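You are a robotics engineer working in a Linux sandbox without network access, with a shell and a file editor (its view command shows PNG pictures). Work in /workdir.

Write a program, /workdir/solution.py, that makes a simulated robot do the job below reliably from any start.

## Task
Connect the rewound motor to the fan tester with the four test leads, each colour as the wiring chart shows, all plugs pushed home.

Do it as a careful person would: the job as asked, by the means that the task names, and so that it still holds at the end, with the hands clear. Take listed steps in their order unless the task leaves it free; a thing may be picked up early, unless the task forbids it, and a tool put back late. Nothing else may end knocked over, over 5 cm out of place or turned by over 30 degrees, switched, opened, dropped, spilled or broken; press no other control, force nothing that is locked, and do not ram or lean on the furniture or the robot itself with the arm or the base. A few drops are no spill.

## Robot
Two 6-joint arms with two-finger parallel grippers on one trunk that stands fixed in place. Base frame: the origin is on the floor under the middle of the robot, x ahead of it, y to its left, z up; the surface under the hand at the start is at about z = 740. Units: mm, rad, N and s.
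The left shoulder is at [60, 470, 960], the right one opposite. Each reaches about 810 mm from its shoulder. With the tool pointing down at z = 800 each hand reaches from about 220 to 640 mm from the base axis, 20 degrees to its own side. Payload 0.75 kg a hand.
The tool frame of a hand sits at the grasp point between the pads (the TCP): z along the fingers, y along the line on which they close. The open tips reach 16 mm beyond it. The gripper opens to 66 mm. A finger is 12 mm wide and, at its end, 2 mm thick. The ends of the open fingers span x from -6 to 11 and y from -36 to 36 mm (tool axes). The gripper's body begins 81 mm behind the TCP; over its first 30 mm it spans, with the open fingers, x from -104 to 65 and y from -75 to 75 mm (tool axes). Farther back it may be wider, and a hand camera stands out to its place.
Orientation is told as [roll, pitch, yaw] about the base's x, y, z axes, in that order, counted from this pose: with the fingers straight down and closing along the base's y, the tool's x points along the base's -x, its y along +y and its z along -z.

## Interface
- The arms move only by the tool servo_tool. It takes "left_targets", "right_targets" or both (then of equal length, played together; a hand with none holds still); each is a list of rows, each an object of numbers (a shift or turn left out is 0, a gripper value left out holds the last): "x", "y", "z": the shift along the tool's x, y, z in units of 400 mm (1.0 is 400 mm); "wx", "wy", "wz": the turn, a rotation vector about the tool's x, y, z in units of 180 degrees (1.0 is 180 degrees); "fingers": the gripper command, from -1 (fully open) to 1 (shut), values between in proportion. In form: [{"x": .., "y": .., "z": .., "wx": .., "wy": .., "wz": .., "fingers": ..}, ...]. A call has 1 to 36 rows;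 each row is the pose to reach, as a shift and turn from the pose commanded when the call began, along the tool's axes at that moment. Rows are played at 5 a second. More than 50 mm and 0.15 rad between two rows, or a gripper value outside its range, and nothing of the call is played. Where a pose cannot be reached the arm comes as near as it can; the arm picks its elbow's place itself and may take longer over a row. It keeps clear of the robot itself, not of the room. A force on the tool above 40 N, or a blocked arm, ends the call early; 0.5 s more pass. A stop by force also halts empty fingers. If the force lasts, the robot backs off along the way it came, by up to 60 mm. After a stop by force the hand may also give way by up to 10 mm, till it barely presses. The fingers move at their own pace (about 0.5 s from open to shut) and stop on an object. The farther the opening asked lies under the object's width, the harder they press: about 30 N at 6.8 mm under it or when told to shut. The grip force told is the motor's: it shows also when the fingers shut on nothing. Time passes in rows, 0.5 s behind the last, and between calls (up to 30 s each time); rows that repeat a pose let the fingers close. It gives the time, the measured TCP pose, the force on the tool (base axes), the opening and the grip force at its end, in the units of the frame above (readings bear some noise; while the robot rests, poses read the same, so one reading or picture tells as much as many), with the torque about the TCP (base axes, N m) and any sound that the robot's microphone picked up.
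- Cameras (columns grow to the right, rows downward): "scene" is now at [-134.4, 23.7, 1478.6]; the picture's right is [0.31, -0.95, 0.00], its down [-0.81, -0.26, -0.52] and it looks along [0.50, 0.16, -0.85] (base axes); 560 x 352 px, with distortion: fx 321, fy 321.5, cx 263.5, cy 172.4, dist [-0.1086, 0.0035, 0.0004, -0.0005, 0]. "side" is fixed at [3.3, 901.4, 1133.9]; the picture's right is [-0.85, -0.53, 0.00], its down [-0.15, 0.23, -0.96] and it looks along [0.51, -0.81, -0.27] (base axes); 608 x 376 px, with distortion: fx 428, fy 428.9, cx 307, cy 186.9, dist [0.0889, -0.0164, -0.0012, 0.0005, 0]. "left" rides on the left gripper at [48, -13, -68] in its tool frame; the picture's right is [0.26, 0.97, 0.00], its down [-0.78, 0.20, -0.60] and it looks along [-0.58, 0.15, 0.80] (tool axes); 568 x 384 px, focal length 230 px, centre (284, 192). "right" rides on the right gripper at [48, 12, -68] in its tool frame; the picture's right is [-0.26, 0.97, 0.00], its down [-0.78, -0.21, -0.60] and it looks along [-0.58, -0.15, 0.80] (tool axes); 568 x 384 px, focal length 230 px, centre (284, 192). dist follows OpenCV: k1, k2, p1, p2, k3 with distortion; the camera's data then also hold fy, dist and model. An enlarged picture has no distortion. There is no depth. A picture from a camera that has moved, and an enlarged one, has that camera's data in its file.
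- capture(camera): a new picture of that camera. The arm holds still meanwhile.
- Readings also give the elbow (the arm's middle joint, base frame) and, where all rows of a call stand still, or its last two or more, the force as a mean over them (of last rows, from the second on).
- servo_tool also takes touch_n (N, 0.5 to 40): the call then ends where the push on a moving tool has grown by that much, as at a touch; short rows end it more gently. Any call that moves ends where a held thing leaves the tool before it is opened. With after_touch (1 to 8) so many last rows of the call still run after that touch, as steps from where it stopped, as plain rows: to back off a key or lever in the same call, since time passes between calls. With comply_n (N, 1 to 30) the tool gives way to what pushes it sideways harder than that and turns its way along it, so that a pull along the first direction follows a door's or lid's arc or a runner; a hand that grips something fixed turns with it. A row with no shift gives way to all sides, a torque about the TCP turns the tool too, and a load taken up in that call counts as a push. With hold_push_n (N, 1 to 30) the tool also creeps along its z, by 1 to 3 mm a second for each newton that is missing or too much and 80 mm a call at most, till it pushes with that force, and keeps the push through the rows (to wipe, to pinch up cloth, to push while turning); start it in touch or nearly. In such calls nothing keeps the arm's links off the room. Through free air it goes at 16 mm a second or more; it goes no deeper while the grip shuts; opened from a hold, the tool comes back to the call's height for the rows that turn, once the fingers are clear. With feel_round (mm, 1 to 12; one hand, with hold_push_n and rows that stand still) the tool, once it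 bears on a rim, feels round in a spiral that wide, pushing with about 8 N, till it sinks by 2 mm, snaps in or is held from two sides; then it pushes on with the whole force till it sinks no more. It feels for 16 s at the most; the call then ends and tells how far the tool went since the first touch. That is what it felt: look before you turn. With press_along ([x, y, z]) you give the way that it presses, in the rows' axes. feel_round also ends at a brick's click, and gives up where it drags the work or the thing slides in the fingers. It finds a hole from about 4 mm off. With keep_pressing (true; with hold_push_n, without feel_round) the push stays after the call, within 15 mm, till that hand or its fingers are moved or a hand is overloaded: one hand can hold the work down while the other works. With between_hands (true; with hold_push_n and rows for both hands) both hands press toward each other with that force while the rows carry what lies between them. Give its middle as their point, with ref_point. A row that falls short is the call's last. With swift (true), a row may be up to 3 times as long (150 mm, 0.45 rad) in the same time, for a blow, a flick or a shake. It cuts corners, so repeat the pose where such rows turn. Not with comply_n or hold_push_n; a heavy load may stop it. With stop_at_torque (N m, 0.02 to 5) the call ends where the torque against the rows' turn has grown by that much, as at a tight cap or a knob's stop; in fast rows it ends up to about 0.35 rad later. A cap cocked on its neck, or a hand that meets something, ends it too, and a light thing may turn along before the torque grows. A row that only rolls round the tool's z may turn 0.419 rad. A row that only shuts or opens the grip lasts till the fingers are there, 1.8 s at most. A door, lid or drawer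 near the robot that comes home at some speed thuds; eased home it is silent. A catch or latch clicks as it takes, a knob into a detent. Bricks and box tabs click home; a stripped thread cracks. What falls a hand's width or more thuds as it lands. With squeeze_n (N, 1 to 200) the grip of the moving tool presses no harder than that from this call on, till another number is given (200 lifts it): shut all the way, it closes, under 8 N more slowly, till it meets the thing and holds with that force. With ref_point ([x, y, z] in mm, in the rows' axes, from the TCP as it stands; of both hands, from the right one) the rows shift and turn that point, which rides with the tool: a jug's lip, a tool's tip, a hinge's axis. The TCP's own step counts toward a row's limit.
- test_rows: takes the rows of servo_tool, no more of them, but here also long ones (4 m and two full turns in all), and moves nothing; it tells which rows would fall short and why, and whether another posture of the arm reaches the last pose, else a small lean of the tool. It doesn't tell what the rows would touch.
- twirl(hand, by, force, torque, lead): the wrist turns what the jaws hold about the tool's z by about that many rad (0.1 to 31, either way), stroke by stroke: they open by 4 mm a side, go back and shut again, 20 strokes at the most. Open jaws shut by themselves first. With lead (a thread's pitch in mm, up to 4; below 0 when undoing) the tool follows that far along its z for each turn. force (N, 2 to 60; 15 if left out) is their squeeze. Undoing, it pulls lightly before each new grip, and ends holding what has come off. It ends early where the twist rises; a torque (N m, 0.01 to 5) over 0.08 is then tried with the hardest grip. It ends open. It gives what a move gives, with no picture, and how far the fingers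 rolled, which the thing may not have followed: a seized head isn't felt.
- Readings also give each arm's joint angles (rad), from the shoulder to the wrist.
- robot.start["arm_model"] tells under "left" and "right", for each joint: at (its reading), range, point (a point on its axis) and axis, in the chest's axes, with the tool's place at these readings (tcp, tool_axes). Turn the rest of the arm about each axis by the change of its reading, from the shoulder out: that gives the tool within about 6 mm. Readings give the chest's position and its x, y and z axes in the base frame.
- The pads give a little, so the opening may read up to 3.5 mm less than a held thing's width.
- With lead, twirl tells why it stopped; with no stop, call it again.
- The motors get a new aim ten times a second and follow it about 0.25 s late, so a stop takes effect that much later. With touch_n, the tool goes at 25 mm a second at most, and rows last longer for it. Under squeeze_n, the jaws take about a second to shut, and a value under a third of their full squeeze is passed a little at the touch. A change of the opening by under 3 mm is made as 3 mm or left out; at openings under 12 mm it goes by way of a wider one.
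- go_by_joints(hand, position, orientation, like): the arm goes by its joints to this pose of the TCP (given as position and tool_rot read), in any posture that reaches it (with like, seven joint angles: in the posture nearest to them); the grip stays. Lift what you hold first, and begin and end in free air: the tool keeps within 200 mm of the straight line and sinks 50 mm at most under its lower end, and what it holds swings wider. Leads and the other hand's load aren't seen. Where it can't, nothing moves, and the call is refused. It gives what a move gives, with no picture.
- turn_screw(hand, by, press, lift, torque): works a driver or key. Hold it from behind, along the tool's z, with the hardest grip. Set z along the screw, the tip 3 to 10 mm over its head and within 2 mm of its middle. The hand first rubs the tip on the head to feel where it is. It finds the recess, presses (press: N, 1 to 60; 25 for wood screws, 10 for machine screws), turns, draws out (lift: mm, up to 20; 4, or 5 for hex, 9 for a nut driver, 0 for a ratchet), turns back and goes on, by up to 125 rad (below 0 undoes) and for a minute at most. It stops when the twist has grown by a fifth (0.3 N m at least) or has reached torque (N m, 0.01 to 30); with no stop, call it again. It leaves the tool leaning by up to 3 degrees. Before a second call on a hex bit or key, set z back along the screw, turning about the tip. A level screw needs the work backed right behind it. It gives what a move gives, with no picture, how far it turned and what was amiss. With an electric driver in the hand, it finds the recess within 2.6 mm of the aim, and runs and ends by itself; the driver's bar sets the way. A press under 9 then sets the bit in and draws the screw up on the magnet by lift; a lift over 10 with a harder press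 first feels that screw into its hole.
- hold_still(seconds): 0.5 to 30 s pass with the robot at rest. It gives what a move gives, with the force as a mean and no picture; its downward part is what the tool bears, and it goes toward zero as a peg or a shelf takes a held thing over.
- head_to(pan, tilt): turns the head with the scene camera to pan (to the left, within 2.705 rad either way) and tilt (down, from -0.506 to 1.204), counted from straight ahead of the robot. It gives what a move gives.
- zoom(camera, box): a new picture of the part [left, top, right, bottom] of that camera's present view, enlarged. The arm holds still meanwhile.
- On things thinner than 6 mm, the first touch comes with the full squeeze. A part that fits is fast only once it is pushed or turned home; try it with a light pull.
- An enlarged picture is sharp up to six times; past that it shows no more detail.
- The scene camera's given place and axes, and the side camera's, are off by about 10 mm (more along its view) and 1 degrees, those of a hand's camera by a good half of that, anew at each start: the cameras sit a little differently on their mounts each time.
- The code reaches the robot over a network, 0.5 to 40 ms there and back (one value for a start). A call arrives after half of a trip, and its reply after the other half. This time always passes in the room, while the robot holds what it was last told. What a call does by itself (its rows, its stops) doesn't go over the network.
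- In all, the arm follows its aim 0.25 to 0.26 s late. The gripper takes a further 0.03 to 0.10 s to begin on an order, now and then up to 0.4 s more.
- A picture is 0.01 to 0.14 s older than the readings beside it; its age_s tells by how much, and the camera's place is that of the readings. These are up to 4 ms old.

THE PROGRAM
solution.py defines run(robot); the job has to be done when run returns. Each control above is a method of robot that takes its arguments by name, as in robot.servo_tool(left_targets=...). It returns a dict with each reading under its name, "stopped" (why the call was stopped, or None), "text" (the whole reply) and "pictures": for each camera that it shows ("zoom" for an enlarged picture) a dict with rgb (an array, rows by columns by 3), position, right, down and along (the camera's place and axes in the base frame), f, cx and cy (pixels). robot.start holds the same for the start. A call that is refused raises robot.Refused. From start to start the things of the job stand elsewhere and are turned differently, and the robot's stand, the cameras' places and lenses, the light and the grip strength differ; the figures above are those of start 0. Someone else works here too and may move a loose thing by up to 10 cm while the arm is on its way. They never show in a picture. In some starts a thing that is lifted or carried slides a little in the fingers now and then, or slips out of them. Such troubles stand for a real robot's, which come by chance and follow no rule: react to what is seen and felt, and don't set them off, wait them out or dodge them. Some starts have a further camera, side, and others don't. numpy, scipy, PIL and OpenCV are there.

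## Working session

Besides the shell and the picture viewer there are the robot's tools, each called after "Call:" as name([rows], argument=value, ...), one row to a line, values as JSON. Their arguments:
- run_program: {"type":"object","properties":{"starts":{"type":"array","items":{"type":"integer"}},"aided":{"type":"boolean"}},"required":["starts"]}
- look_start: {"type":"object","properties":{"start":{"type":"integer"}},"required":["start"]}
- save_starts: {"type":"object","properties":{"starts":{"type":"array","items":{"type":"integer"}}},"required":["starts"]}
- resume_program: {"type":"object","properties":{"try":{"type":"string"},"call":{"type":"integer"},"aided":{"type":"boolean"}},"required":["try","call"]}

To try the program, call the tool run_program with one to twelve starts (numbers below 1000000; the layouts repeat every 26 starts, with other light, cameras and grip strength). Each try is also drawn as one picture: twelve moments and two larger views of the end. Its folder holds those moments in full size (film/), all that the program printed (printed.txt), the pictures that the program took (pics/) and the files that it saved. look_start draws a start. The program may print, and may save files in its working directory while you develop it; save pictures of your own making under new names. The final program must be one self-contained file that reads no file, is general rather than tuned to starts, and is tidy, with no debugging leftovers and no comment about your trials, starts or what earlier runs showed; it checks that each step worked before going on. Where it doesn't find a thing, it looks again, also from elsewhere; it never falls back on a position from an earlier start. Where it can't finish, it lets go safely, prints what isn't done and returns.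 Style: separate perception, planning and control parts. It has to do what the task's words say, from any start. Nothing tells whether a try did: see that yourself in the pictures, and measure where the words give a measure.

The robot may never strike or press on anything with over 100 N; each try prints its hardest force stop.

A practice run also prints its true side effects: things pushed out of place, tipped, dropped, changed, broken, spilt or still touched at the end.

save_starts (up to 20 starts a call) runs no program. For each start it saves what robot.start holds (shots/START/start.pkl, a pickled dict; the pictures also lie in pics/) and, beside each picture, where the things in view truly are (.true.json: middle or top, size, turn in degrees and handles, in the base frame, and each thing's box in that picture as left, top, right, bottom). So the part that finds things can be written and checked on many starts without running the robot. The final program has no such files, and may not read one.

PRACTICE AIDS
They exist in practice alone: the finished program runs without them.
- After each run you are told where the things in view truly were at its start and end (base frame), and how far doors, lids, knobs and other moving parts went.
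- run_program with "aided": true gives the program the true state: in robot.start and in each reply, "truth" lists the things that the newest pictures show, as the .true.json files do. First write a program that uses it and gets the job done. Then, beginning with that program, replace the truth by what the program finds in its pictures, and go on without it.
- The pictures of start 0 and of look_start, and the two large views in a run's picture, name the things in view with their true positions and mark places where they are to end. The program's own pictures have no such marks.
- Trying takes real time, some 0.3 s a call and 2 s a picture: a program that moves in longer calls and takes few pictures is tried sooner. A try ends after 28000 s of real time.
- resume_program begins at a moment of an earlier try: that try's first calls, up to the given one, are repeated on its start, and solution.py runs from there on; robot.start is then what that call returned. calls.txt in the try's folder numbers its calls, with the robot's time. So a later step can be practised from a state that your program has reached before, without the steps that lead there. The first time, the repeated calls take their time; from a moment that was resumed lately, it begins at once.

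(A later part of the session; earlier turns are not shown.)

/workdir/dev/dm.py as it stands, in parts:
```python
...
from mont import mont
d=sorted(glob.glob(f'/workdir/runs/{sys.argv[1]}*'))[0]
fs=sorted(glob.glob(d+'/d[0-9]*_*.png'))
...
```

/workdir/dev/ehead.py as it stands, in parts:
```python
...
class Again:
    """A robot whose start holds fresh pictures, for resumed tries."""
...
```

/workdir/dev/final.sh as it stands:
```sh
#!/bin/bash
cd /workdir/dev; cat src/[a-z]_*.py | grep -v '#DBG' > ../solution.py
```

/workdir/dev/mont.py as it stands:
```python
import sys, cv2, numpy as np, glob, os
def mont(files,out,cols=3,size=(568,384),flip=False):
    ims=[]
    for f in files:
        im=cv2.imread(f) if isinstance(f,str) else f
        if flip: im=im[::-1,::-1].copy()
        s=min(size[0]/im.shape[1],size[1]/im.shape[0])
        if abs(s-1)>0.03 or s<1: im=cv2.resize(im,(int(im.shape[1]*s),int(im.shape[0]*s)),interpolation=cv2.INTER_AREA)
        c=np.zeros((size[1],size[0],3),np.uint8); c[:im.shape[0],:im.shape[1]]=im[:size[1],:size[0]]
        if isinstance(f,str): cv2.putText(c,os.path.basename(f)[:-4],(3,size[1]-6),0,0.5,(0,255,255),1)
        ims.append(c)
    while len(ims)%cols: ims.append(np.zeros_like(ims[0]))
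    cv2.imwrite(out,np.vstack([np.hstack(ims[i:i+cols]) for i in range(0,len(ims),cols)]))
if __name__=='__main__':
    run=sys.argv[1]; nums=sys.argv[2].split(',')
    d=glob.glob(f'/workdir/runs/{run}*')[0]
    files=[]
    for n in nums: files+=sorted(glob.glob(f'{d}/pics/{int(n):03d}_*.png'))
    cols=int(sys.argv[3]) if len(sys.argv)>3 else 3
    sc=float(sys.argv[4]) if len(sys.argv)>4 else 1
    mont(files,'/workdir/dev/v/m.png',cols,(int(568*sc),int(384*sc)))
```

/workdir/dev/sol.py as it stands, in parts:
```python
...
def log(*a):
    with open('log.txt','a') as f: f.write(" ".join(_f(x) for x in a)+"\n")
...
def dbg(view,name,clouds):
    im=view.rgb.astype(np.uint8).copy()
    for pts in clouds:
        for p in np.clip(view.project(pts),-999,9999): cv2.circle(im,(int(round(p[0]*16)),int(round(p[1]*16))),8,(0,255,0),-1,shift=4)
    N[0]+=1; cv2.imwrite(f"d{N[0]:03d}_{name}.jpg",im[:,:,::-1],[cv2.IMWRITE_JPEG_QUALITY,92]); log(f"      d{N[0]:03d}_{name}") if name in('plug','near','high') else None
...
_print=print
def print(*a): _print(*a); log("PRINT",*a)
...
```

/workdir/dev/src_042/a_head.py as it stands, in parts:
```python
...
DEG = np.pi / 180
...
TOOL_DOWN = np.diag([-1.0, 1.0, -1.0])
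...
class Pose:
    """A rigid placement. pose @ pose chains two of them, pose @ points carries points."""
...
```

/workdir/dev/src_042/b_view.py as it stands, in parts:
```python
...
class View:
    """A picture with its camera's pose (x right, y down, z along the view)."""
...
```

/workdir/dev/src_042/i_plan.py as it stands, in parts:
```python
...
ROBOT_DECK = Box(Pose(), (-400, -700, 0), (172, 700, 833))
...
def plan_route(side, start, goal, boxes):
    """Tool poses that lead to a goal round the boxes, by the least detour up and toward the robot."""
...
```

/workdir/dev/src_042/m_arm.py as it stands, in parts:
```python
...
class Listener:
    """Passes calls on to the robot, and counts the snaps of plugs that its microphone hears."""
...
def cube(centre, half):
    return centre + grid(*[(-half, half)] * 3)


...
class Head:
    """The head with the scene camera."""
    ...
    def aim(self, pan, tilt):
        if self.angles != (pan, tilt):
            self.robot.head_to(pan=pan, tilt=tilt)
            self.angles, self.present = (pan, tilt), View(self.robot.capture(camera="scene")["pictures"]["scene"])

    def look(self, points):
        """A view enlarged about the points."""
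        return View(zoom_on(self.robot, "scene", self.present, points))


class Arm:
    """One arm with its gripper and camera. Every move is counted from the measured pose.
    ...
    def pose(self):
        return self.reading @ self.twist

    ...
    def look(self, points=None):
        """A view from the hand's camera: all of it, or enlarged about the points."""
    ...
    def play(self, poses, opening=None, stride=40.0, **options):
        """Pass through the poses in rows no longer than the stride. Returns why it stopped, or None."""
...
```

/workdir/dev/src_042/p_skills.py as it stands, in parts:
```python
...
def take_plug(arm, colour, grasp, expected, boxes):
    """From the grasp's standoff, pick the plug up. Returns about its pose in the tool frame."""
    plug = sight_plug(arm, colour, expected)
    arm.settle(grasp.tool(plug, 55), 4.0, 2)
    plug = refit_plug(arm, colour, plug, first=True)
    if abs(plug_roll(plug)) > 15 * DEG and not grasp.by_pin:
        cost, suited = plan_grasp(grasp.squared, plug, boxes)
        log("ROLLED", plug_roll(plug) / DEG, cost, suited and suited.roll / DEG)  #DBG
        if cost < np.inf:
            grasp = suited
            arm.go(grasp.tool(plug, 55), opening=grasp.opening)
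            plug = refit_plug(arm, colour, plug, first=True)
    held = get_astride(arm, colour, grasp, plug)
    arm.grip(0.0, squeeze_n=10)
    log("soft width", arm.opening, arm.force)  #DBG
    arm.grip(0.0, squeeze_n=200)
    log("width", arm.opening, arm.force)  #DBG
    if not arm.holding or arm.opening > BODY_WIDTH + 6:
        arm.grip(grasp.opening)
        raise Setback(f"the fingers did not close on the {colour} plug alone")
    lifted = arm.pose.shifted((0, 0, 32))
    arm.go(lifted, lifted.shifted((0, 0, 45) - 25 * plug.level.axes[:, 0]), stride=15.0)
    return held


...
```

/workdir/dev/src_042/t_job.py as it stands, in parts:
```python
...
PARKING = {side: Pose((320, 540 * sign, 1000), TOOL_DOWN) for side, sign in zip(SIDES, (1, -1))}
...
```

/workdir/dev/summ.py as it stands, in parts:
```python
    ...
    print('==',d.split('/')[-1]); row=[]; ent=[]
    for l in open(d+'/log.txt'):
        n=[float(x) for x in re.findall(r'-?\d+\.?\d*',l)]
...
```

View /workdir/dev/v/m.png

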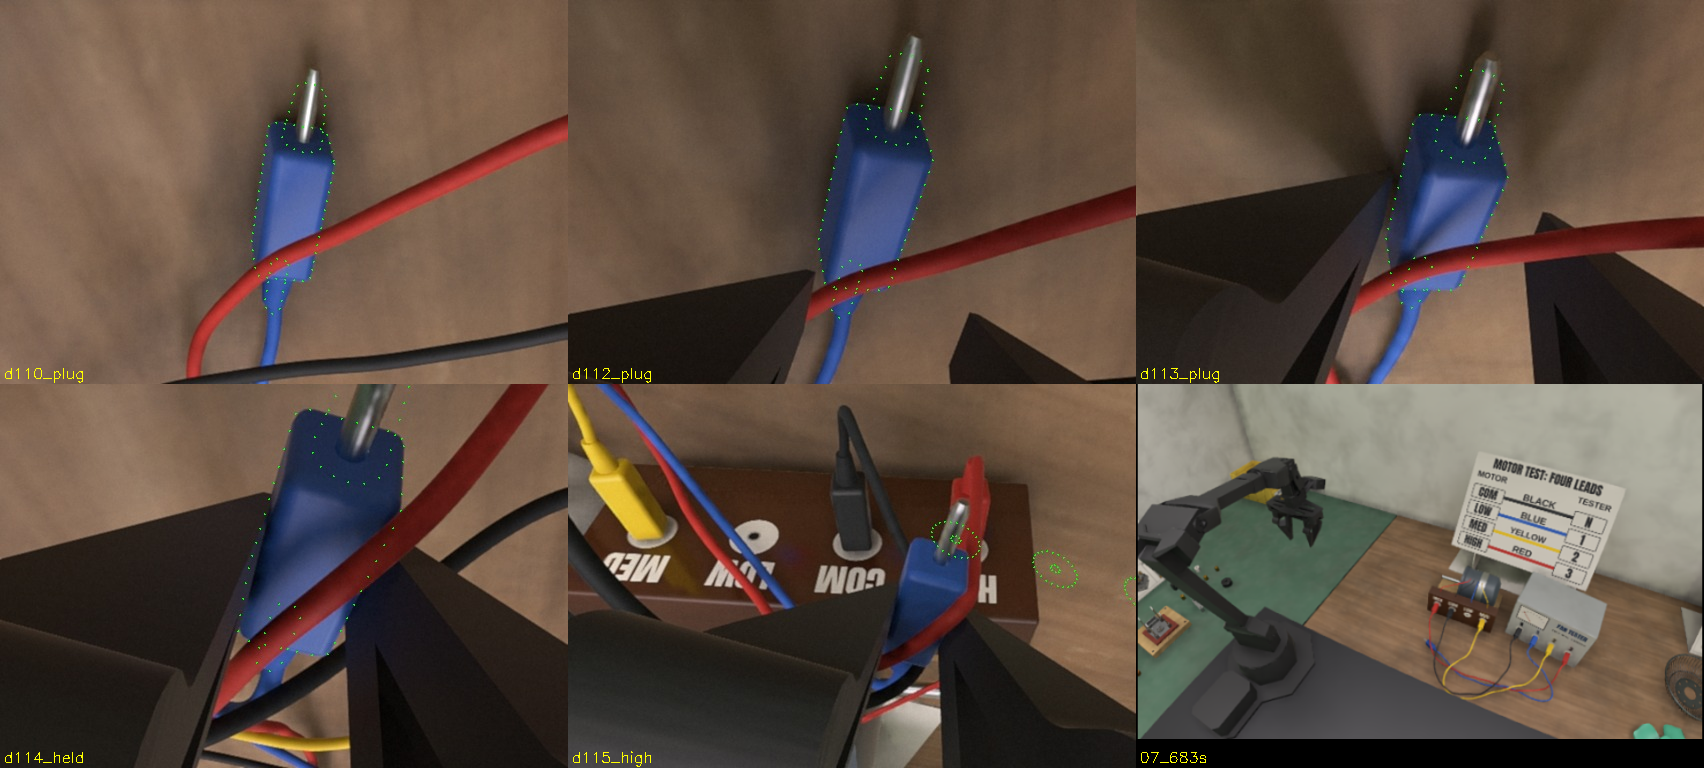

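```bash
cd /workdir/dev; cat ehead.py e13.py; cat build.sh; cat io_.py
```

```text
def things(r):
    t=r['truth']; return t['things'] if isinstance(t,dict) else t
class Bare(Arm):
    def __init__(s,robot,side):
        s.robot,s.side,s.twist=Listener(robot),side,Pose(); s.read(robot.start)
    def read(s,r): Arm.read(s,r); s.reply=r
class Exp:
    def __init__(s,robot,side,col,head,inst,depth):
        s.robot,s.col,s.inst=robot,col,inst; s.a=a=Bare(robot,side); s.A=turn('z',head*DEG); s.n=s.A[:,0]; s.p0=a.pose; s.d0=depth
        s.pt=a.pose.inverse@(a.pose@(0,0,13)+29*s.n)
    def off(s): return (s.a.pose@s.pt-s.p0@s.pt)@s.A+(s.d0,0,0)
    def show(s,tag):
        a=s.a; _print(tag,s.off(),Rotation.from_matrix(a.pose.axes@s.p0.axes.T).as_rotvec()@s.A/DEG,'F',np.round(a.force@s.A),a.robot.snaps,(a.reply['stopped'] or '')[30:60])
    def tr(s):
        T=things(s.robot.capture(camera='scene'))+things(s.robot.capture(camera=s.a.side))
        _print({(*t['centre'],t['yaw'] if t['name']==s.inst else t['tilt']) for t in T if t['name']==s.inst or t['name']==s.col+' test plug' and t['centre'][2]>770})
def thrust(push,steps,**opt):
    arm=push.arm; pivot=Pose(push.start@push.point); poses=[]; here=joint_angles(arm.side,arm.reading); rows=[]
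    for force,travel in steps:
        place=push.start.shifted(travel*push.direction)
        wrench=force*np.r_[push.direction,np.cross(arm.reading.axes@push.point,push.direction)]
        aim=joint_angles(arm.side,place)+jacobian(arm.side,arm.reading).T@wrench/JOINT_STIFFNESS
        st=arm.reading.step_to(arm_frames(arm.side,here+wrapped(aim-push.aim))[2]); _print('   row',st[:3],st[3:]/DEG)
        rows.append(dict(zip(("x","y","z","wx","wy","wz"),(st/np.repeat((400,np.pi),3)).tolist())))
    push.aim=aim; r=arm.robot.servo_tool(**{arm.side+'_targets':rows},**opt); arm.read(r); return r['stopped']
class Again:
    """A robot whose start holds fresh pictures, for resumed tries."""
    def __init__(s,robot):
        s.robot=robot; r=dict(robot.hold_still(seconds=0.5)); r['pictures']={c:robot.capture(camera=c)['pictures'][c] for c in ('left','right')}; s.start=r
    def __getattr__(s,n): return getattr(s.robot,n)
def apply2(push,force,travel,swing=(0,0,0),hold=1):
    """force: vector in base axes"""
    arm,pivot=push.arm,Pose(push.start@push.point)
    place=(pivot.stepped(np.r_[travel*push.direction,swing])@pivot.inverse)@push.start
    wrench=np.r_[force,np.cross(arm.reading.axes@push.point,force)]
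    aim=joint_angles(arm.side,place)+jacobian(arm.side,arm.reading).T@wrench/JOINT_STIFFNESS
    turns,push.aim=wrapped(aim-push.aim),aim
    return arm.play([arm_frames(arm.side,joint_angles(arm.side,arm.reading)+turns)[2]@arm.twist]*hold)
class Push2(Push):
    FR=np.zeros(6)
    def __init__(s,arm,direction,point):
        Push.__init__(s,arm,direction,point); s.aim=arm.reading; s.joints=joint_angles(arm.side,arm.reading)
        s.lead=s.ways=np.sign(joint_angles(arm.side,arm.reading.shifted(4*direction))-s.joints); s.twist=0
    def apply(s,force,travel,twist=0):
        arm,pivot=s.arm,Pose(s.start@s.point)
        place=(pivot.stepped(np.r_[travel*s.direction,twist*s.direction])@pivot.inverse)@s.start
        wrench=force*np.r_[s.direction,np.cross(place.axes@s.point,s.direction)]
        joints=joint_angles(arm.side,place)
        if twist!=s.twist: s.ways=np.sign(wrapped(joints-s.joints))
        s.joints,s.twist=joints,twist
        aim=arm_frames(arm.side,joints+jacobian(arm.side,place).T@wrench/JOINT_STIFFNESS+s.FR*(s.ways-s.lead))[2]
        step,s.aim=s.aim.inverse@aim,aim
        return arm.play([arm.reading@step@arm.twist])
def run(robot):
    r=Again(robot); a=Arm(Listener(r),'left'); h=Head(a.robot); h.present=View(robot.capture(camera='scene')['pictures']['scene'])
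    _print(a.pose.position,Rotation.from_matrix(a.pose.axes@TOOL_DOWN).as_euler('xyz')/DEG,a.force,joint_angles('left',a.pose))
    v=h.look(cube(a.pose@(0,0,-80),120)); dbg(v,'a',[a.pose@p for p in HAND_POINTS['left']]); dbg(v,'b',[])
    try:
        s=View(robot.capture(camera='side')['pictures']['side']); v=View(zoom_on(robot,'side',s,cube(a.pose@(0,0,-80),120))); dbg(v,'c',[])
    except Exception as e: _print(e)
    v=View(robot.capture(camera='left')['pictures']['left']); dbg(v,'d',[])
    b=Arm(Listener(r),'right'); b.go(*joint_path('right',[b.pose,Pose((470,-330,900),turn('zy',80*DEG,-70*DEG)@TOOL_DOWN)]))
    v=b.look(); dbg(v,'e',[])
    v=b.look(cube(a.pose@(0,0,-80),110)); dbg(v,'f',[])
#!/bin/bash
# build.sh [extra files...]: development build with logging; final.sh makes the clean program
cd /workdir/dev; cat src/[a-z]_*.py dbg.py > sol.py; cat sol.py "$@" > ../solution.py
import json, cv2, glob, numpy as np, pickle
def load(run,n):
    d=run if '/' in str(run) else sorted(glob.glob(f'/workdir/runs/{run}*'))[0]
    f=glob.glob(f'{d}/pics/{int(n):03d}_*.png')[0]
    return loadf(f)
def loadf(f):
    p=json.load(open(f[:-4]+'.json'))
    for k in ['position','right','down','along','dist']:
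        if k in p: p[k]=np.array(p[k],float)
    p['rgb']=cv2.imread(f)[:,:,::-1].copy()
    return p
def start(s): return pickle.load(open(f'/workdir/shots/{s}/start.pkl','rb'))
def things(s):
    th={}
    for f in glob.glob(f'/workdir/shots/{s}/pics/*.true.json'):
        for t in json.load(open(f))['things']: th[(t['name'],tuple(t['centre']))]=t
    return list(th.values())
def save(name,rgb,scale=1):
    if scale!=1: rgb=cv2.resize(rgb,None,fx=scale,fy=scale,interpolation=cv2.INTER_CUBIC)
    cv2.imwrite(f'/workdir/dev/v/{name}.png',rgb[:,:,::-1] if rgb.ndim==3 else rgb)
```

```bash
cd /workdir/dev; cat > e14.py <<'E'
def run(robot):
    r=Again(robot); a=Arm(Listener(r),'left'); h=Head(a.robot); h.aim(0.3,0.8)
    def shot(tag):
        _print(tag,a.pose.position,Rotation.from_matrix(a.pose.axes@TOOL_DOWN).as_euler('xyz')/DEG,a.force,a.opening)
        v=h.look(np.r_[cube(a.pose@(0,0,-40),90),cube(np.array((480,100,780)),100)]); dbg(v,tag+'h',[])
        dbg(View(robot.capture(camera='left')['pictures']['left']),tag+'l',[])
    shot('a')
    a.play([a.pose @ Pose((0, 0, -70))], stride=15.0); shot('b')
    path=plan_route('left',a.pose,PARKING['left'],[ROBOT_DECK]); n=len(path)
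    for k in range(3):
        _print(a.play(path[k*n//5:(k+1)*n//5])); shot('c%d'%k)
E
./build.sh ehead.py e14.py
```

```text
(no output)
```

Call:
resume_program(try="042_start7", call=484)

```text
start 7: the program ran to its end; ended at 753 s after 19 calls; force stops 5, the hardest at 58 N; side effects: none; picture: runs/043_start7/film.png
truly, at the start (base frame, mm): yellow test lead middle [254.0, 100.0, 743.0]; yellow test plug middle [294.0, 369.0, 746.0], turned -25.0 degrees; yellow test plug middle [208.0, -168.0, 746.0], turned 62.0 degrees; black test lead middle [261.0, 24.0, 743.0]; black test plug middle [226.0, 281.0, 746.0], turned -81.0 degrees; black test plug middle [289.0, -231.0, 746.0], turned -11.0 degrees; red test lead middle [341.0, 87.0, 744.0]; red test plug middle [377.0, 350.0, 746.0], turned -87.0 degrees; red test plug middle [352.0, -133.0, 749.0], turned -26.0 degrees; blue test lead middle [341.0, -48.0, 743.0]; blue test plug middle [349.0, 210.0, 746.0], turned 161.0 degrees; blue test plug middle [320.0, -303.0, 746.0], turned -11.0 degrees; rewound motor middle [507.0, 118.0, 805.0], turned -90.0 degrees; fan tester middle [503.0, -128.0, 815.0], turned -103.0 degrees; wiring chart middle [713.0, 5.0, 928.0], turned -93.0 degrees; cabin fan rotor middle [287.0, -474.0, 754.0], turned -50.0 degrees
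truly, at the end (base frame, mm): yellow test lead middle [286.0, -41.0, 759.0]; yellow test plug middle [416.0, 12.0, 788.0], turned -74.0 degrees; yellow test plug middle [422.0, -141.0, 788.0], turned 82.0 degrees; black test lead middle [331.0, 83.0, 779.0]; black test plug middle [393.0, 102.0, 788.0], turned -76.0 degrees; black test plug middle [438.0, -50.0, 788.0], turned -102.0 degrees; red test lead middle [344.0, 31.0, 777.0]; red test plug middle [380.0, 146.0, 787.0], turned -69.0 degrees; red test plug middle [413.0, -186.0, 788.0], turned 81.0 degrees; blue test lead middle [340.0, 28.0, 772.0]; blue test plug middle [319.0, 184.0, 767.0], turned -9.0 degrees; blue test plug middle [429.0, -96.0, 788.0], turned -100.0 degrees; knurled thumb screw middle [288.0, -622.0, 757.0], turned -90.0 degrees; cabin fan rotor middle [287.0, -474.0, 754.0], turned -50.0 degrees; knurled thumb screw middle [242.0, -622.0, 757.0], turned -90.0 degrees; cabin fan rear guard middle [470.0, -560.0, 762.0], turned -78.0 degrees
a [311.8 184.9 764. ] [ -1.7 -19.5  48.1] [-1.3  1.8  1.3] 24.0
b [291.4 176.  820.9] [  0.3 -20.2  47. ] [ 0.6  0.  -6. ] 23.7
None
c0 [342.7 240.  863.5] [  6.4 -15.1  38.6] [ 6.1 -6.3 -3.8] 23.7
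None
c1 [372.8 329.9 900.3] [10.2 -8.5 30. ] [ 5.7 -4.5 -3.1] 23.7
None
c2 [376.4 413.5 939.4] [ 8.4 -2.  20.5] [ 7.9 -1.9 -1.6] 23.7
```

```bash
cd /workdir/dev; python3 -c "
from mont import mont
import glob
f=sorted(glob.glob('../runs/043_start7/d0*.jpg')); mont(f[:8],'v/m.png',4,(480,325))"
```

```text
(no output)
```

View /workdir/dev/v/m.png

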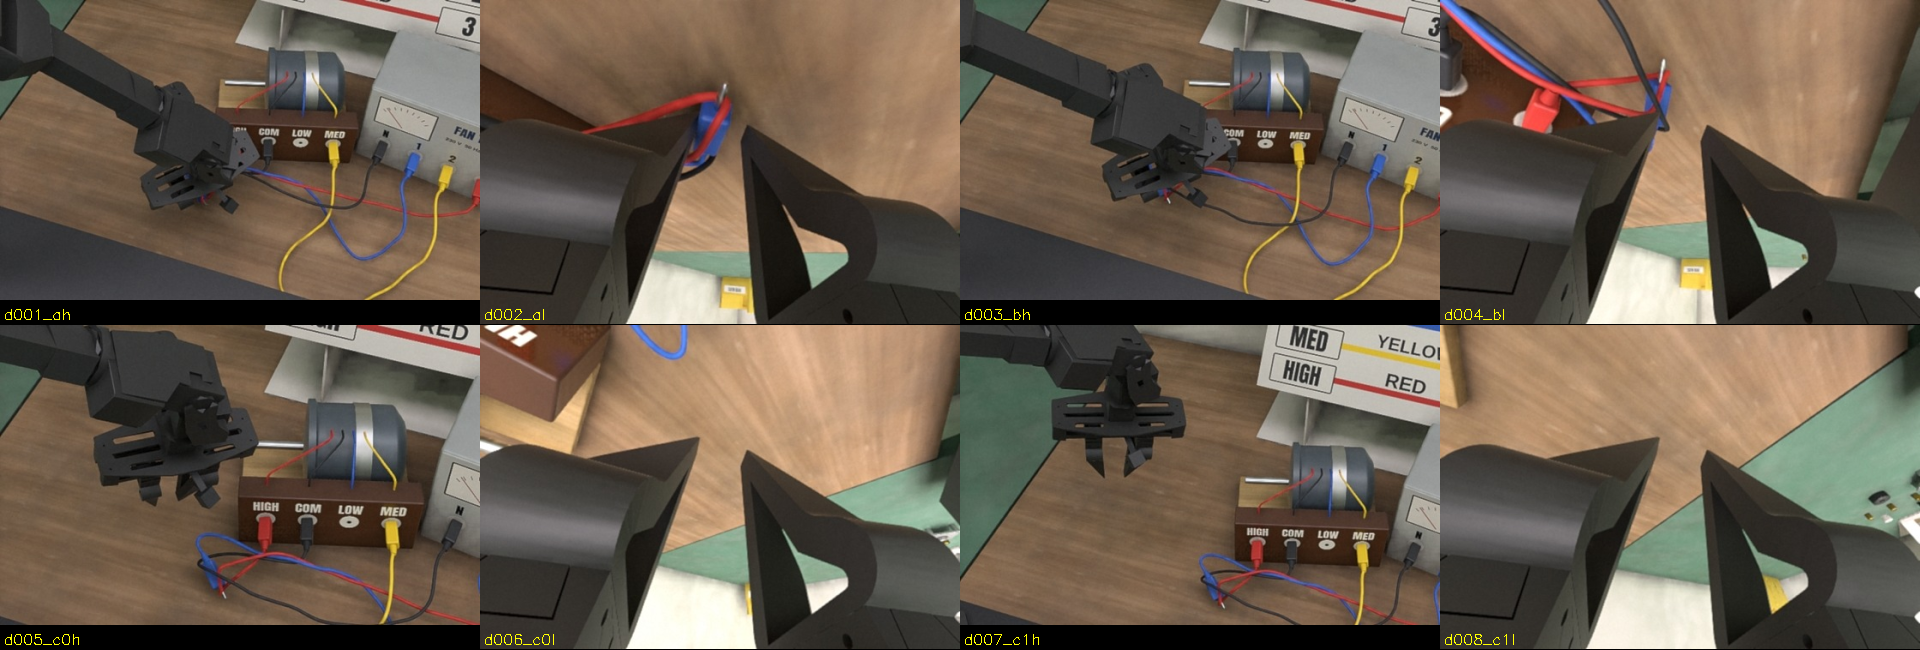

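```bash
cd /workdir/dev; cat > picks.py <<'E'
import sys,re,glob,cv2
from mont import mont
# picks.py RUN which: montage of the n-th plug overlay of every attempt
def attempts(d):
    out=[]
    for l in open(d+'/log.txt'):
        if l.startswith('CHOICE'): out.append([l.split(),[]])
        m=re.match(r'\s+(d\d+_plug)',l)
        if m and out: out[-1][1].append(f'{d}/{m.group(1)}.jpg')
    return out
if __name__=='__main__':
    ims=[]; k=int(sys.argv[2])
    for d in sorted(glob.glob(f'/workdir/runs/{sys.argv[1]}*')):
        for w,f in attempts(d):
            if len(f)>max(k,0):
                im=cv2.resize(cv2.imread(f[k]),(240,162),interpolation=cv2.INTER_AREA)
                cv2.putText(im,f"s{d.split('start')[-1]} {w[1][:3]}/{w[2][0]} @{w[-1]}",(3,155),0,0.5,(0,255,255),1); ims.append(im)
    mont(ims,'v/m.png',8,(240,162)); print(len(ims))
E
python3 picks.py 042 1
```

```text
63
```

View /workdir/dev/v/m.png

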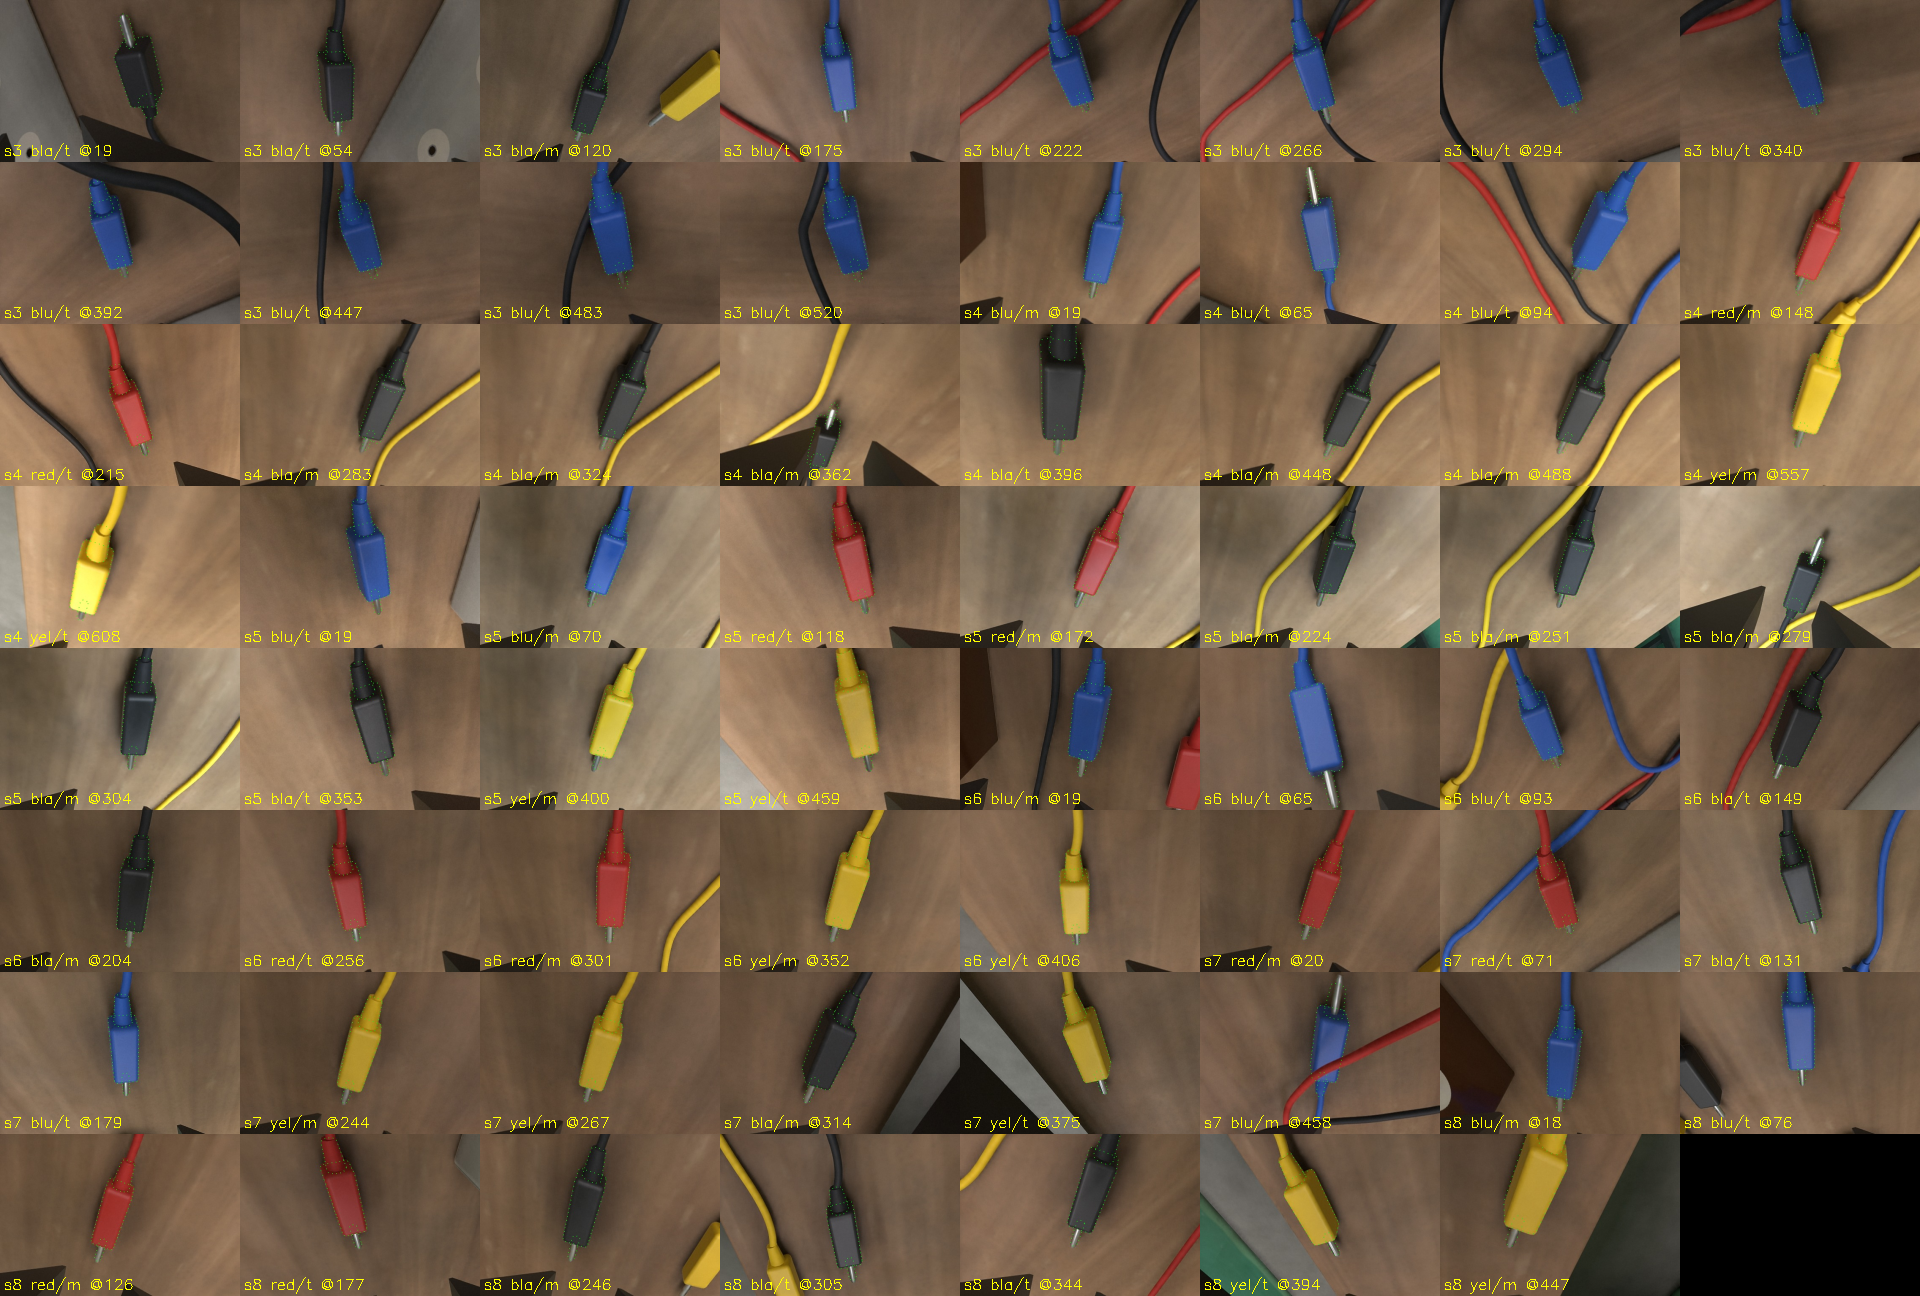

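```bash
cd /workdir/runs; for s in 3 4 5 6 7 8; do echo == $s; grep -E "^CHOICE|^astride|^soft|^width|stopped" 042_start$s/log.txt | cut -c1-100 | sed 's/stopped: stopped in//; s/the force on the tool passed its limit//; s/(the readings.*//; s/0.00 (/(/' | awk '/^CHOICE/{printf "\n"} {printf "%s | ", $0}' | sed 's/CHOICE //; s/  */ /g; s/astride/A/g; s/soft width/S/; s/width/W/' | cut -c1-260 | head -12; done
```

```text
== 3

black tester (right 15.00 -35.00 165.00 28.00 True) call 19 | A -3.49 6.09 -0.17 [-14.8 -13.1 24.9] | A -3.17 6.81 0.50 [-20.7 -18.4 26.5] | A -0.26 2.08 13.29 [-14. -11.7 25.1] | 
black tester (right 35.00 20.00 30.00 0.00 False) call 54 | A 0.06 1.06 2.85 [-18.9 -17.6 21.8] | S 15.60 [-7.8 -7.6 11.3] | W 12.00 [-3.7 -3.8 9.8] | 
black motor (left 20.00 0.00 0.00 0.00 False) call 120 | A -0.82 -3.93 2.00 [-13. 2.3 30.2] | S 23.40 [-14.2 2.6 30.7] | W 12.00 [-16.3 3.8 31.3] | 
blue tester (right 30.00 10.00 15.00 0.00 False) call 175 | A 0.90 2.30 0.92 [-13. -13.7 18.7] | S 20.70 [-15.1 -11.2 22.9] | W 12.20 [-12.5 -10.2 18.4] | row 5 (right hand): the arm was blocked (hand on something outside); the comm | TROUBLE the right arm was
blue tester (right 35.00 0.00 0.00 0.00 False) call 222 | A 0.30 4.71 0.35 [ -7.3 -11.4 10.7] | S 12.30 [-1.8 -3.3 6.7] | W 12.00 [-2.5 -4. 6.9] | row 5 (right hand): the arm was blocked; the commanded pose is now the measur | TROUBLE the right arm was row 5 (
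blue tester (right 30.00 0.00 0.00 0.00 False) call 266 | A 2.55 -0.50 -1.78 [-4.5 -9.1 4. ] | S 12.50 [-5.4 -8.8 3.2] | W 12.00 [-4.5 -8.5 2. ] | 
blue tester (right 35.00 5.00 0.00 0.00 False) call 294 | A 0.20 0.52 1.67 [-14.3 -16.5 19.4] | S 12.50 [ -9. -12.7 13.2] | W 12.00 [-6.2 -6.9 11.6] | row 5 (right hand): the arm was blocked; the commanded pose is now the measur | TROUBLE the right arm was row
blue tester (right 35.00 0.00 0.00 0.00 False) call 340 | A 0.28 1.11 1.17 [-10.3 -15.7 13.8] | S 12.50 [-7.1 -9. 10. ] | W 12.00 [-4.5 -5.6 8.5] | row 5 (right hand): at 40 N (the readi | TROUBLE the right arm was row 5 (right hand): the force on the tool pas
blue tester (right 35.00 0.00 0.00 0.00 False) call 392 | A -21.06 5.41 3.88 [-12.6 -15.8 12. ] | A 1.66 2.24 1.20 [-13. -15.9 13.6] | S 12.30 [ -6.8 -11.2 8.8] | W 11.80 [-3.9 -6.6 8.8] | row 5 (right hand): the arm was blocked; the commanded pose is now the 
blue tester (right 30.00 0.00 0.00 0.00 False) call 447 | A -1.54 4.86 -1.11 [ -8. -10.2 10.7] | S 12.30 [-3.8 -4.8 9.3] | W 12.00 [ -7.5 -10.8 10.6] | row 5 (right hand): at 40 N (the readi | TROUBLE the right arm was row 5 (right hand): the force on the tool
blue tester (right 15.00 -5.00 0.00 0 True) call 483 | A -10.42 5.19 -0.45 [-6. -7.8 11.2] | A -3.83 -3.62 0.59 [-5.4 -6. 14.8] | S 13.70 [-6. -4.9 13.2] | W 12.20 [-1. -0.9 12.1] | 
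== 4

blue motor (left 20.00 -15.00 -15.00 0.00 False) call 19 | A 3.84 -0.93 0.17 [-13.1 2.7 27.8] | row 1 (left hand): at 44 N (the readin | S 17.90 [-1. 0.1 2.8] | W 11.80 [ 1.5 -0.7 -0.2] | 
blue tester (right 15.00 -15.00 180.00 0 True) call 65 | A -4.47 -0.47 -0.26 [-7. -6. 19.] | S 12.50 [-5.3 -4.1 13.1] | W 11.80 [-11.1 -7.6 12.9] | 
blue tester (left 25.00 -5.00 0.00 0.00 False) call 94 | A 0.67 -5.99 -0.93 [-7.5 13. 12.5] | S 12.50 [-6.2 12.6 10. ] | W 11.80 [-1.8 1.6 9.2] | 
red motor (left 20.00 -5.00 0.00 0.00 False) call 148 | A -1.20 -2.67 1.61 [-13.1 0.4 23.2] | S 12.50 [-4.2 -1.7 14.7] | W 11.80 [-2.7 -1.5 13.9] | 
red tester (right 20.00 10.00 0.00 0.00 False) call 215 | A -1.24 -1.49 0.94 [-14.9 -18. 19.2] | S 12.50 [-5.9 -7.3 16.1] | W 11.80 [-7.6 -8.5 14.6] | 
black motor (left 20.00 0.00 0.00 0.00 False) call 283 | row 6 (left hand): at 40 N (the readin | A -1.14 -1.73 11.03 [-1.7 -1.3 5.6] | row 6 (left hand): at 43 N (the readin | A -0.84 -0.63 12.39 [-2.1 -0.1 6.7] | row 6 (left hand): at 40 N (the readin | A 0.
black motor (left 25.00 0.00 0.00 0.00 False) call 324 | row 6 (left hand): at 40 N (the readin | A -1.19 -1.92 11.02 [-1.4 0.1 5.7] | row 6 (left hand): at 40 N (the readin | A -1.79 0.26 12.16 [-1. -0.5 5.6] | row 6 (left hand): at 42 N (the readin | A -1.91
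black motor (left 15.00 0.00 180.00 28.00 True) call 362 | row 6 (left hand): at 53 N (the readin | A 0.44 -2.51 8.87 [ 0.6 -0.1 2.6] | row 6 (left hand): at 48 N (the readin | A 8.03 -1.49 8.61 [-2. 1.9 5.4] | row 6 (left hand): at 47 N (the readin | A 4.66 -
black tester (left 30.00 20.00 0.00 0.00 False) call 396 | A 1.95 2.61 1.77 [-8.4 17.5 13.3] | S 15.20 [-6.8 12.6 9.2] | W 11.80 [-6.2 13.8 8.2] | 
black motor (left 20.00 -5.00 0.00 0.00 False) call 448 | row 6 (left hand): at 45 N (the readin | A -7.09 -1.14 12.51 [-3.2 -0.9 8.5] | row 6 (left hand): at 42 N (the readin | A 1.42 2.41 8.99 [-2.6 0.1 8.1] | row 6 (left hand): at 49 N (the readin | A -1.50
black motor (left 25.00 -5.00 0.00 0.00 False) call 488 | row 7 (left hand): at 40 N (the readin | A -12.43 -6.03 7.57 [-2. -0.5 6.3] | A -1.43 -3.57 1.56 [-14.3 2.2 28.2] | S 12.50 [-8.9 2.3 25. ] | W 11.80 [-7. -0.7 24.6] | 
== 5

blue tester (right 30.00 20.00 15.00 0.00 False) call 19 | row 8 (right hand): at 40 N (the readi | A -1.41 -0.98 2.55 [-1.4 0. 2. ] | S 14.80 [2. 3.3 1.9] | W 12.00 [-2.5 -1.9 2. ] | 
blue motor (left 20.00 -5.00 0.00 0.00 False) call 70 | A 1.13 -1.01 0.25 [-5.7 1.5 19.8] | S 12.90 [-12.1 3.7 26.3] | W 12.00 [-13.6 4.3 26.9] | 
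red tester (right 25.00 0.00 0.00 0.00 False) call 118 | A -2.31 -0.09 1.58 [-9.8 -3.6 21. ] | S 14.20 [-15.4 -5.1 28. ] | W 11.80 [-15.7 -5.8 27.4] | 
red motor (left 20.00 -10.00 0.00 0.00 False) call 172 | A 1.37 -1.52 -0.38 [-7.4 3.6 20. ] | S 12.80 [-12. 5.6 23.1] | W 11.80 [-12. 5.5 24.5] | 
black motor (left 20.00 5.00 0.00 0.00 False) call 224 | row 6 (left hand): at 42 N (the readin | A -7.54 -5.91 11.61 [-2.3 0.3 5.7] | row 5 (left hand): at 46 N (the readin | TROUBLE the left arm was row 5 (left hand): the force on the tool passed its lim | P
black motor (left 25.00 5.00 0.00 0.00 False) call 251 | row 6 (left hand): at 40 N (the readin | A -8.67 -7.58 10.09 [-0.5 0.8 7.3] | row 5 (left hand): at 47 N (the readin | TROUBLE the left arm was row 5 (left hand): the force on the tool passed its lim | P
black motor (left 15.00 -10.00 180.00 28.00 True) call 279 | row 7 (left hand): at 52 N (the readin | A 2.80 1.21 0.19 [-3.7 0. 6.1] | S 2.50 [ 4.6 -1.7 -0.5] | W 1.90 [ 1.1 -0.7 0.7] | 
black motor (left 20.00 0.00 -15.00 0.00 False) call 304 | A 1.85 -1.67 -0.57 [-6.3 3.5 14.8] | S 12.40 [ 1.1 1.7 10.8] | W 11.80 [ 0.9 2.1 11.6] | 
black tester (right 25.00 0.00 0.00 0.00 False) call 353 | A -1.43 -0.54 1.53 [-8.8 -8. 24.4] | S 12.80 [-11.8 -7.4 26.6] | W 12.00 [-11.3 -7.6 26.1] | 
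yellow motor (left 20.00 0.00 0.00 0.00 False) call 400 | row 6 (left hand): at 42 N (the readin | A 0.75 -0.81 2.39 [-3.6 -0.1 8.8] | S 12.40 [ 2. -1.2 0.1] | W 11.80 [-2.2 1.4 0.9] | 
yellow tester (right 25.00 -5.00 0.00 0.00 False) call 459 | A -2.12 -0.53 1.09 [-4.1 -4.6 21.1] | S 12.40 [-0.8 -5.9 19.7] | W 11.80 [-3.6 -8.6 18.8] | 
== 6

blue motor (left 20.00 -20.00 -15.00 0.00 False) call 19 | A -0.62 0.18 1.32 [-18.3 7.4 27.4] | row 1 (left hand): at 41 N (the readin | S 25.40 [-1.8 0.9 3.5] | W 12.10 [ 1.2 -1.2 0.4] | 
blue tester (right -30.00 5.00 0.00 28.00 True) call 65 | A 0.66 2.75 3.99 [-18.2 -8.9 20.8] | S 2.70 [-9.3 -2.8 13. ] | W 2.00 [-3.3 -2.2 11.2] | 
blue tester (right 30.00 5.00 0.00 0.00 False) call 93 | A 1.66 3.47 -0.16 [ -7.2 -11. 13.2] | S 12.50 [ -7.8 -12.8 11.8] | W 12.10 [-3.4 -7.4 11.3] | 
black tester (left 25.00 20.00 15.00 0.00 False) call 149 | A 2.37 1.74 4.87 [-9.7 13.2 12.6] | A 3.38 3.35 3.78 [-8.5 13.5 14.1] | S 14.80 [-3.4 5. 10. ] | W 12.10 [-3.5 6. 7.5] | 
black motor (left 20.00 -10.00 -15.00 0.00 False) call 204 | A 2.13 -2.87 1.32 [-17.8 0.5 26.8] | S 12.50 [-15.5 2.4 19.4] | W 12.10 [-11.9 1.2 19.4] | 
red tester (right 25.00 15.00 15.00 0.00 False) call 256 | A -2.14 3.69 2.52 [-16.3 -10.9 26.6] | S 12.50 [-14. -7.4 24.6] | W 12.10 [-11.3 -6.9 24. ] | 
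red motor (left 20.00 -5.00 -15.00 0.00 False) call 301 | A 2.11 1.02 0.09 [-6.3 1.3 19.4] | S 19.90 [-12.5 3.2 26.4] | W 12.10 [-14.5 6.3 23.8] | 
yellow motor (left 20.00 0.00 0.00 0.00 False) call 352 | A 1.32 -0.28 1.19 [-13.8 3.6 24.4] | S 12.50 [-12.4 3.5 22.9] | W 12.10 [-12.1 3.2 22.8] | 
yellow tester (right 25.00 0.00 15.00 0.00 False) call 406 | A -2.41 4.68 3.40 [-5.7 -5.4 21.8] | S 12.50 [-4. -7.1 20.5] | W 11.70 [-3. -7.7 20.5] | 
== 7

red motor (left 20.00 -5.00 0.00 0.00 False) call 20 | A -0.36 -1.76 0.96 [-12.9 5.8 26.6] | S 15.60 [-16. 2.2 32.9] | row 2 (left hand): at 58 N (the readin | W 12.00 [-0.9 0. 4.4] | 
red tester (right 30.00 5.00 0.00 0.00 False) call 71 | A 0.64 -0.02 -0.22 [ -8.6 -12.1 19.1] | S 12.60 [-5.9 -6.5 18.1] | W 12.00 [-6.5 -5.7 17. ] | 
black tester (right 25.00 0.00 0.00 0.00 False) call 131 | A -0.99 1.34 1.56 [-3.6 -4. 17.8] | S 12.60 [-7.6 -3.4 23.4] | W 12.00 [-9. -4.4 23.2] | 
blue tester (right 25.00 5.00 15.00 0.00 False) call 179 | A 0.34 2.01 0.21 [-10.2 -6. 28.9] | S 13.20 [-12.4 -2.9 33. ] | W 12.00 [-14.2 -6.3 31.7] | 
yellow motor (left 20.00 0.00 0.00 0.00 False) call 244 | A 0.09 -1.15 1.01 [-12.4 5.3 35.4] | S 24.90 [-12.8 3.7 36.2] | row 2 (left hand): at 57 N (the readin | W 22.20 [ 1.9 -1.7 -1. ] | 
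yellow motor (left 25.00 0.00 0.00 0.00 False) call 267 | A 1.11 -0.47 1.91 [-11. 3.8 37. ] | row 1 (left hand): at 40 N (the readin | S 21.60 [-0.5 -3.2 5.8] | W 11.70 [-1.4 0. 3.6] | 
black motor (left 20.00 20.00 15.00 0.00 False) call 314 | row 7 (left hand): at 40 N (the readin | A -0.00 -0.31 1.36 [-0.4 -2.7 7.1] | S 14.40 [-1.2 0. 3.6] | W 12.00 [-0.1 -0.4 2.1] | 
yellow tester (right 25.00 -20.00 -15.00 0.00 False) call 375 | A 2.44 -1.10 0.48 [ -6.9 -13.4 32.8] | S 12.30 [ -4.3 -14. 27.6] | W 11.70 [ -3.4 -13.5 28.8] | 
blue motor (left 20.00 15.00 0.00 0.00 False) call 458 | A 2.11 3.29 0.39 [-12. 15.7 29.7] | row 1 (left hand): at 50 N (the readin | S 19.50 [-1.7 -0.1 2.1] | W 11.70 [-2.7 0.7 0.8] | row 2 (left hand): at 40 N (the readin | row 8 (left hand): at 40 N (the re
blue motor (left 20.00 0.00 0.00 0.00 False) call 496 | 
blue motor (left 25.00 0.00 0.00 0.00 False) call 504 | 
== 8

blue motor (left 25.00 -10.00 -15.00 0.00 False) call 18 | A -1.24 -0.69 1.69 [-15.5 6.3 27.8] | S 12.40 [-10.7 6.1 21.8] | W 11.80 [-8.7 4.2 20. ] | 
blue tester (right 30.00 0.00 15.00 0.00 False) call 76 | A 1.32 0.04 0.18 [-7.6 -8.2 15.2] | S 12.70 [ -9.4 -10.8 16.8] | W 11.80 [-7.3 -6.1 17. ] | 
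red motor (left 20.00 -5.00 0.00 0.00 False) call 126 | A 2.03 3.16 1.06 [-16. 2.9 35.7] | row 1 (left hand): at 42 N (the readin | S 22.60 [-2.8 -0.7 7.1] | W 11.80 [-1.7 0.1 1.9] | 
red tester (right 30.00 20.00 15.00 0.00 False) call 177 | A -0.97 1.55 0.81 [-13.7 -14.6 25.5] | S 12.40 [-7.7 -6.1 20.1] | W 11.80 [-10. -10.9 20. ] | 
black motor (left 20.00 0.00 0.00 0.00 False) call 246 | A -0.86 0.99 1.56 [-7.3 3.1 31.2] | row 1 (left hand): at 46 N (the readin | S 16.70 [-2.8 0.2 8.6] | W 11.80 [-3.8 1.9 2.6] | 
black tester (right 15.00 0.00 0.00 0 True) call 305 | A 1.12 0.70 4.32 [-7.6 -8.3 36.6] | A -4.97 2.88 3.28 [-3.9 -4.9 18.6] | S 12.40 [-1.6 -5.7 14.7] | W 11.80 [ 0.7 -4.1 13.7] | 
black tester (left 25.00 -5.00 0.00 0.00 False) call 344 | A 3.88 0.84 1.16 [-5.5 13.2 16.7] | S 12.40 [-3.9 7.6 10.5] | W 11.80 [ 0.1 2.5 10.4] | 
yellow tester (right 25.00 -15.00 -15.00 0.00 False) call 394 | A 0.12 1.84 1.51 [ -7.1 -10.5 32.9] | S 12.40 [ -3.6 -10.9 27.8] | W 11.80 [ -2.1 -10.4 25.6] | 
yellow motor (left 30.00 15.00 15.00 0.00 False) call 447 | A -2.25 -0.29 1.48 [-6.8 3.6 38.1] | S 12.40 [-2.5 6.3 35.1] | W 11.80 [ 0.5 4.3 37.2] | 
```

```bash
cd /workdir/dev; python3 -c "
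from picks import *
a=attempts('/workdir/runs/042_start4'); b=attempts('/workdir/runs/042_start5'); c=attempts('/workdir/runs/042_start7')
g=lambda a,n:[f for w,f in a if w[-1]==n][0]
f=g(a,'283')[2:6]+g(b,'224')[2:5]+g(c,'244')[3:4]
mont(f,'v/m.png',4,(480,325))"; grep -A22 "call 283" ../runs/042_start4/log.txt | cut -c1-130
```

```text
CHOICE black motor 0.00 (left 20.00 0.00 0.00 0.00 False) call 283
sight ((1.30 [40.5 15.5  0. ] 5.00))
refit [412.2 363.5 745.7] [93.5 -6.8 -1.2] 0.93 159
      d076_plug
direction 161 0.93 143 0.87
refit [399.6 361.7 742. ] [92.5 10.5  7.5] 0.74 124
      d077_plug
direction 123 0.72 117 0.75
refit [394.2 362.5 738.6] [90.3  3.6 -8. ] 0.68 117
      d078_plug
  edge [-3.   1.9  0.1] [-0.1 -0.5  0.6]
  edge [-5.1  1.1 -1.4] [-0.7 -0.1  0.3]
  edge [ 0.2 -0.7  0.4] [ 0.   0.1 -0.1]
   stopped: stopped in row 6 (left hand): the force on the tool passed its limit at 40 N (the readings are from after the  call 29
refit [388.4 375.2 736.7] [ 98.6  43.8 -14.7] 0.52 65
      d079_plug
astride -1.14 -1.73 11.03 [-1.7 -1.3  5.6]
refit [392.1 369.8 737.2] [93.7 25.3 -9.9] 0.70 112
      d080_plug
  edge [ 2.5 -2.6  2.4] [ 0.3  0.  -0.2]
  edge [-4.5  1.8 -1.9] [-0.6 -0.   0.1]
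  edge [0.1 0.5 0.2] [ 0.1 -0.4  0. ]
   stopped: stopped in row 6 (left hand): the force on the tool passed its limit at 43 N (the readings are from after the  call 30
```

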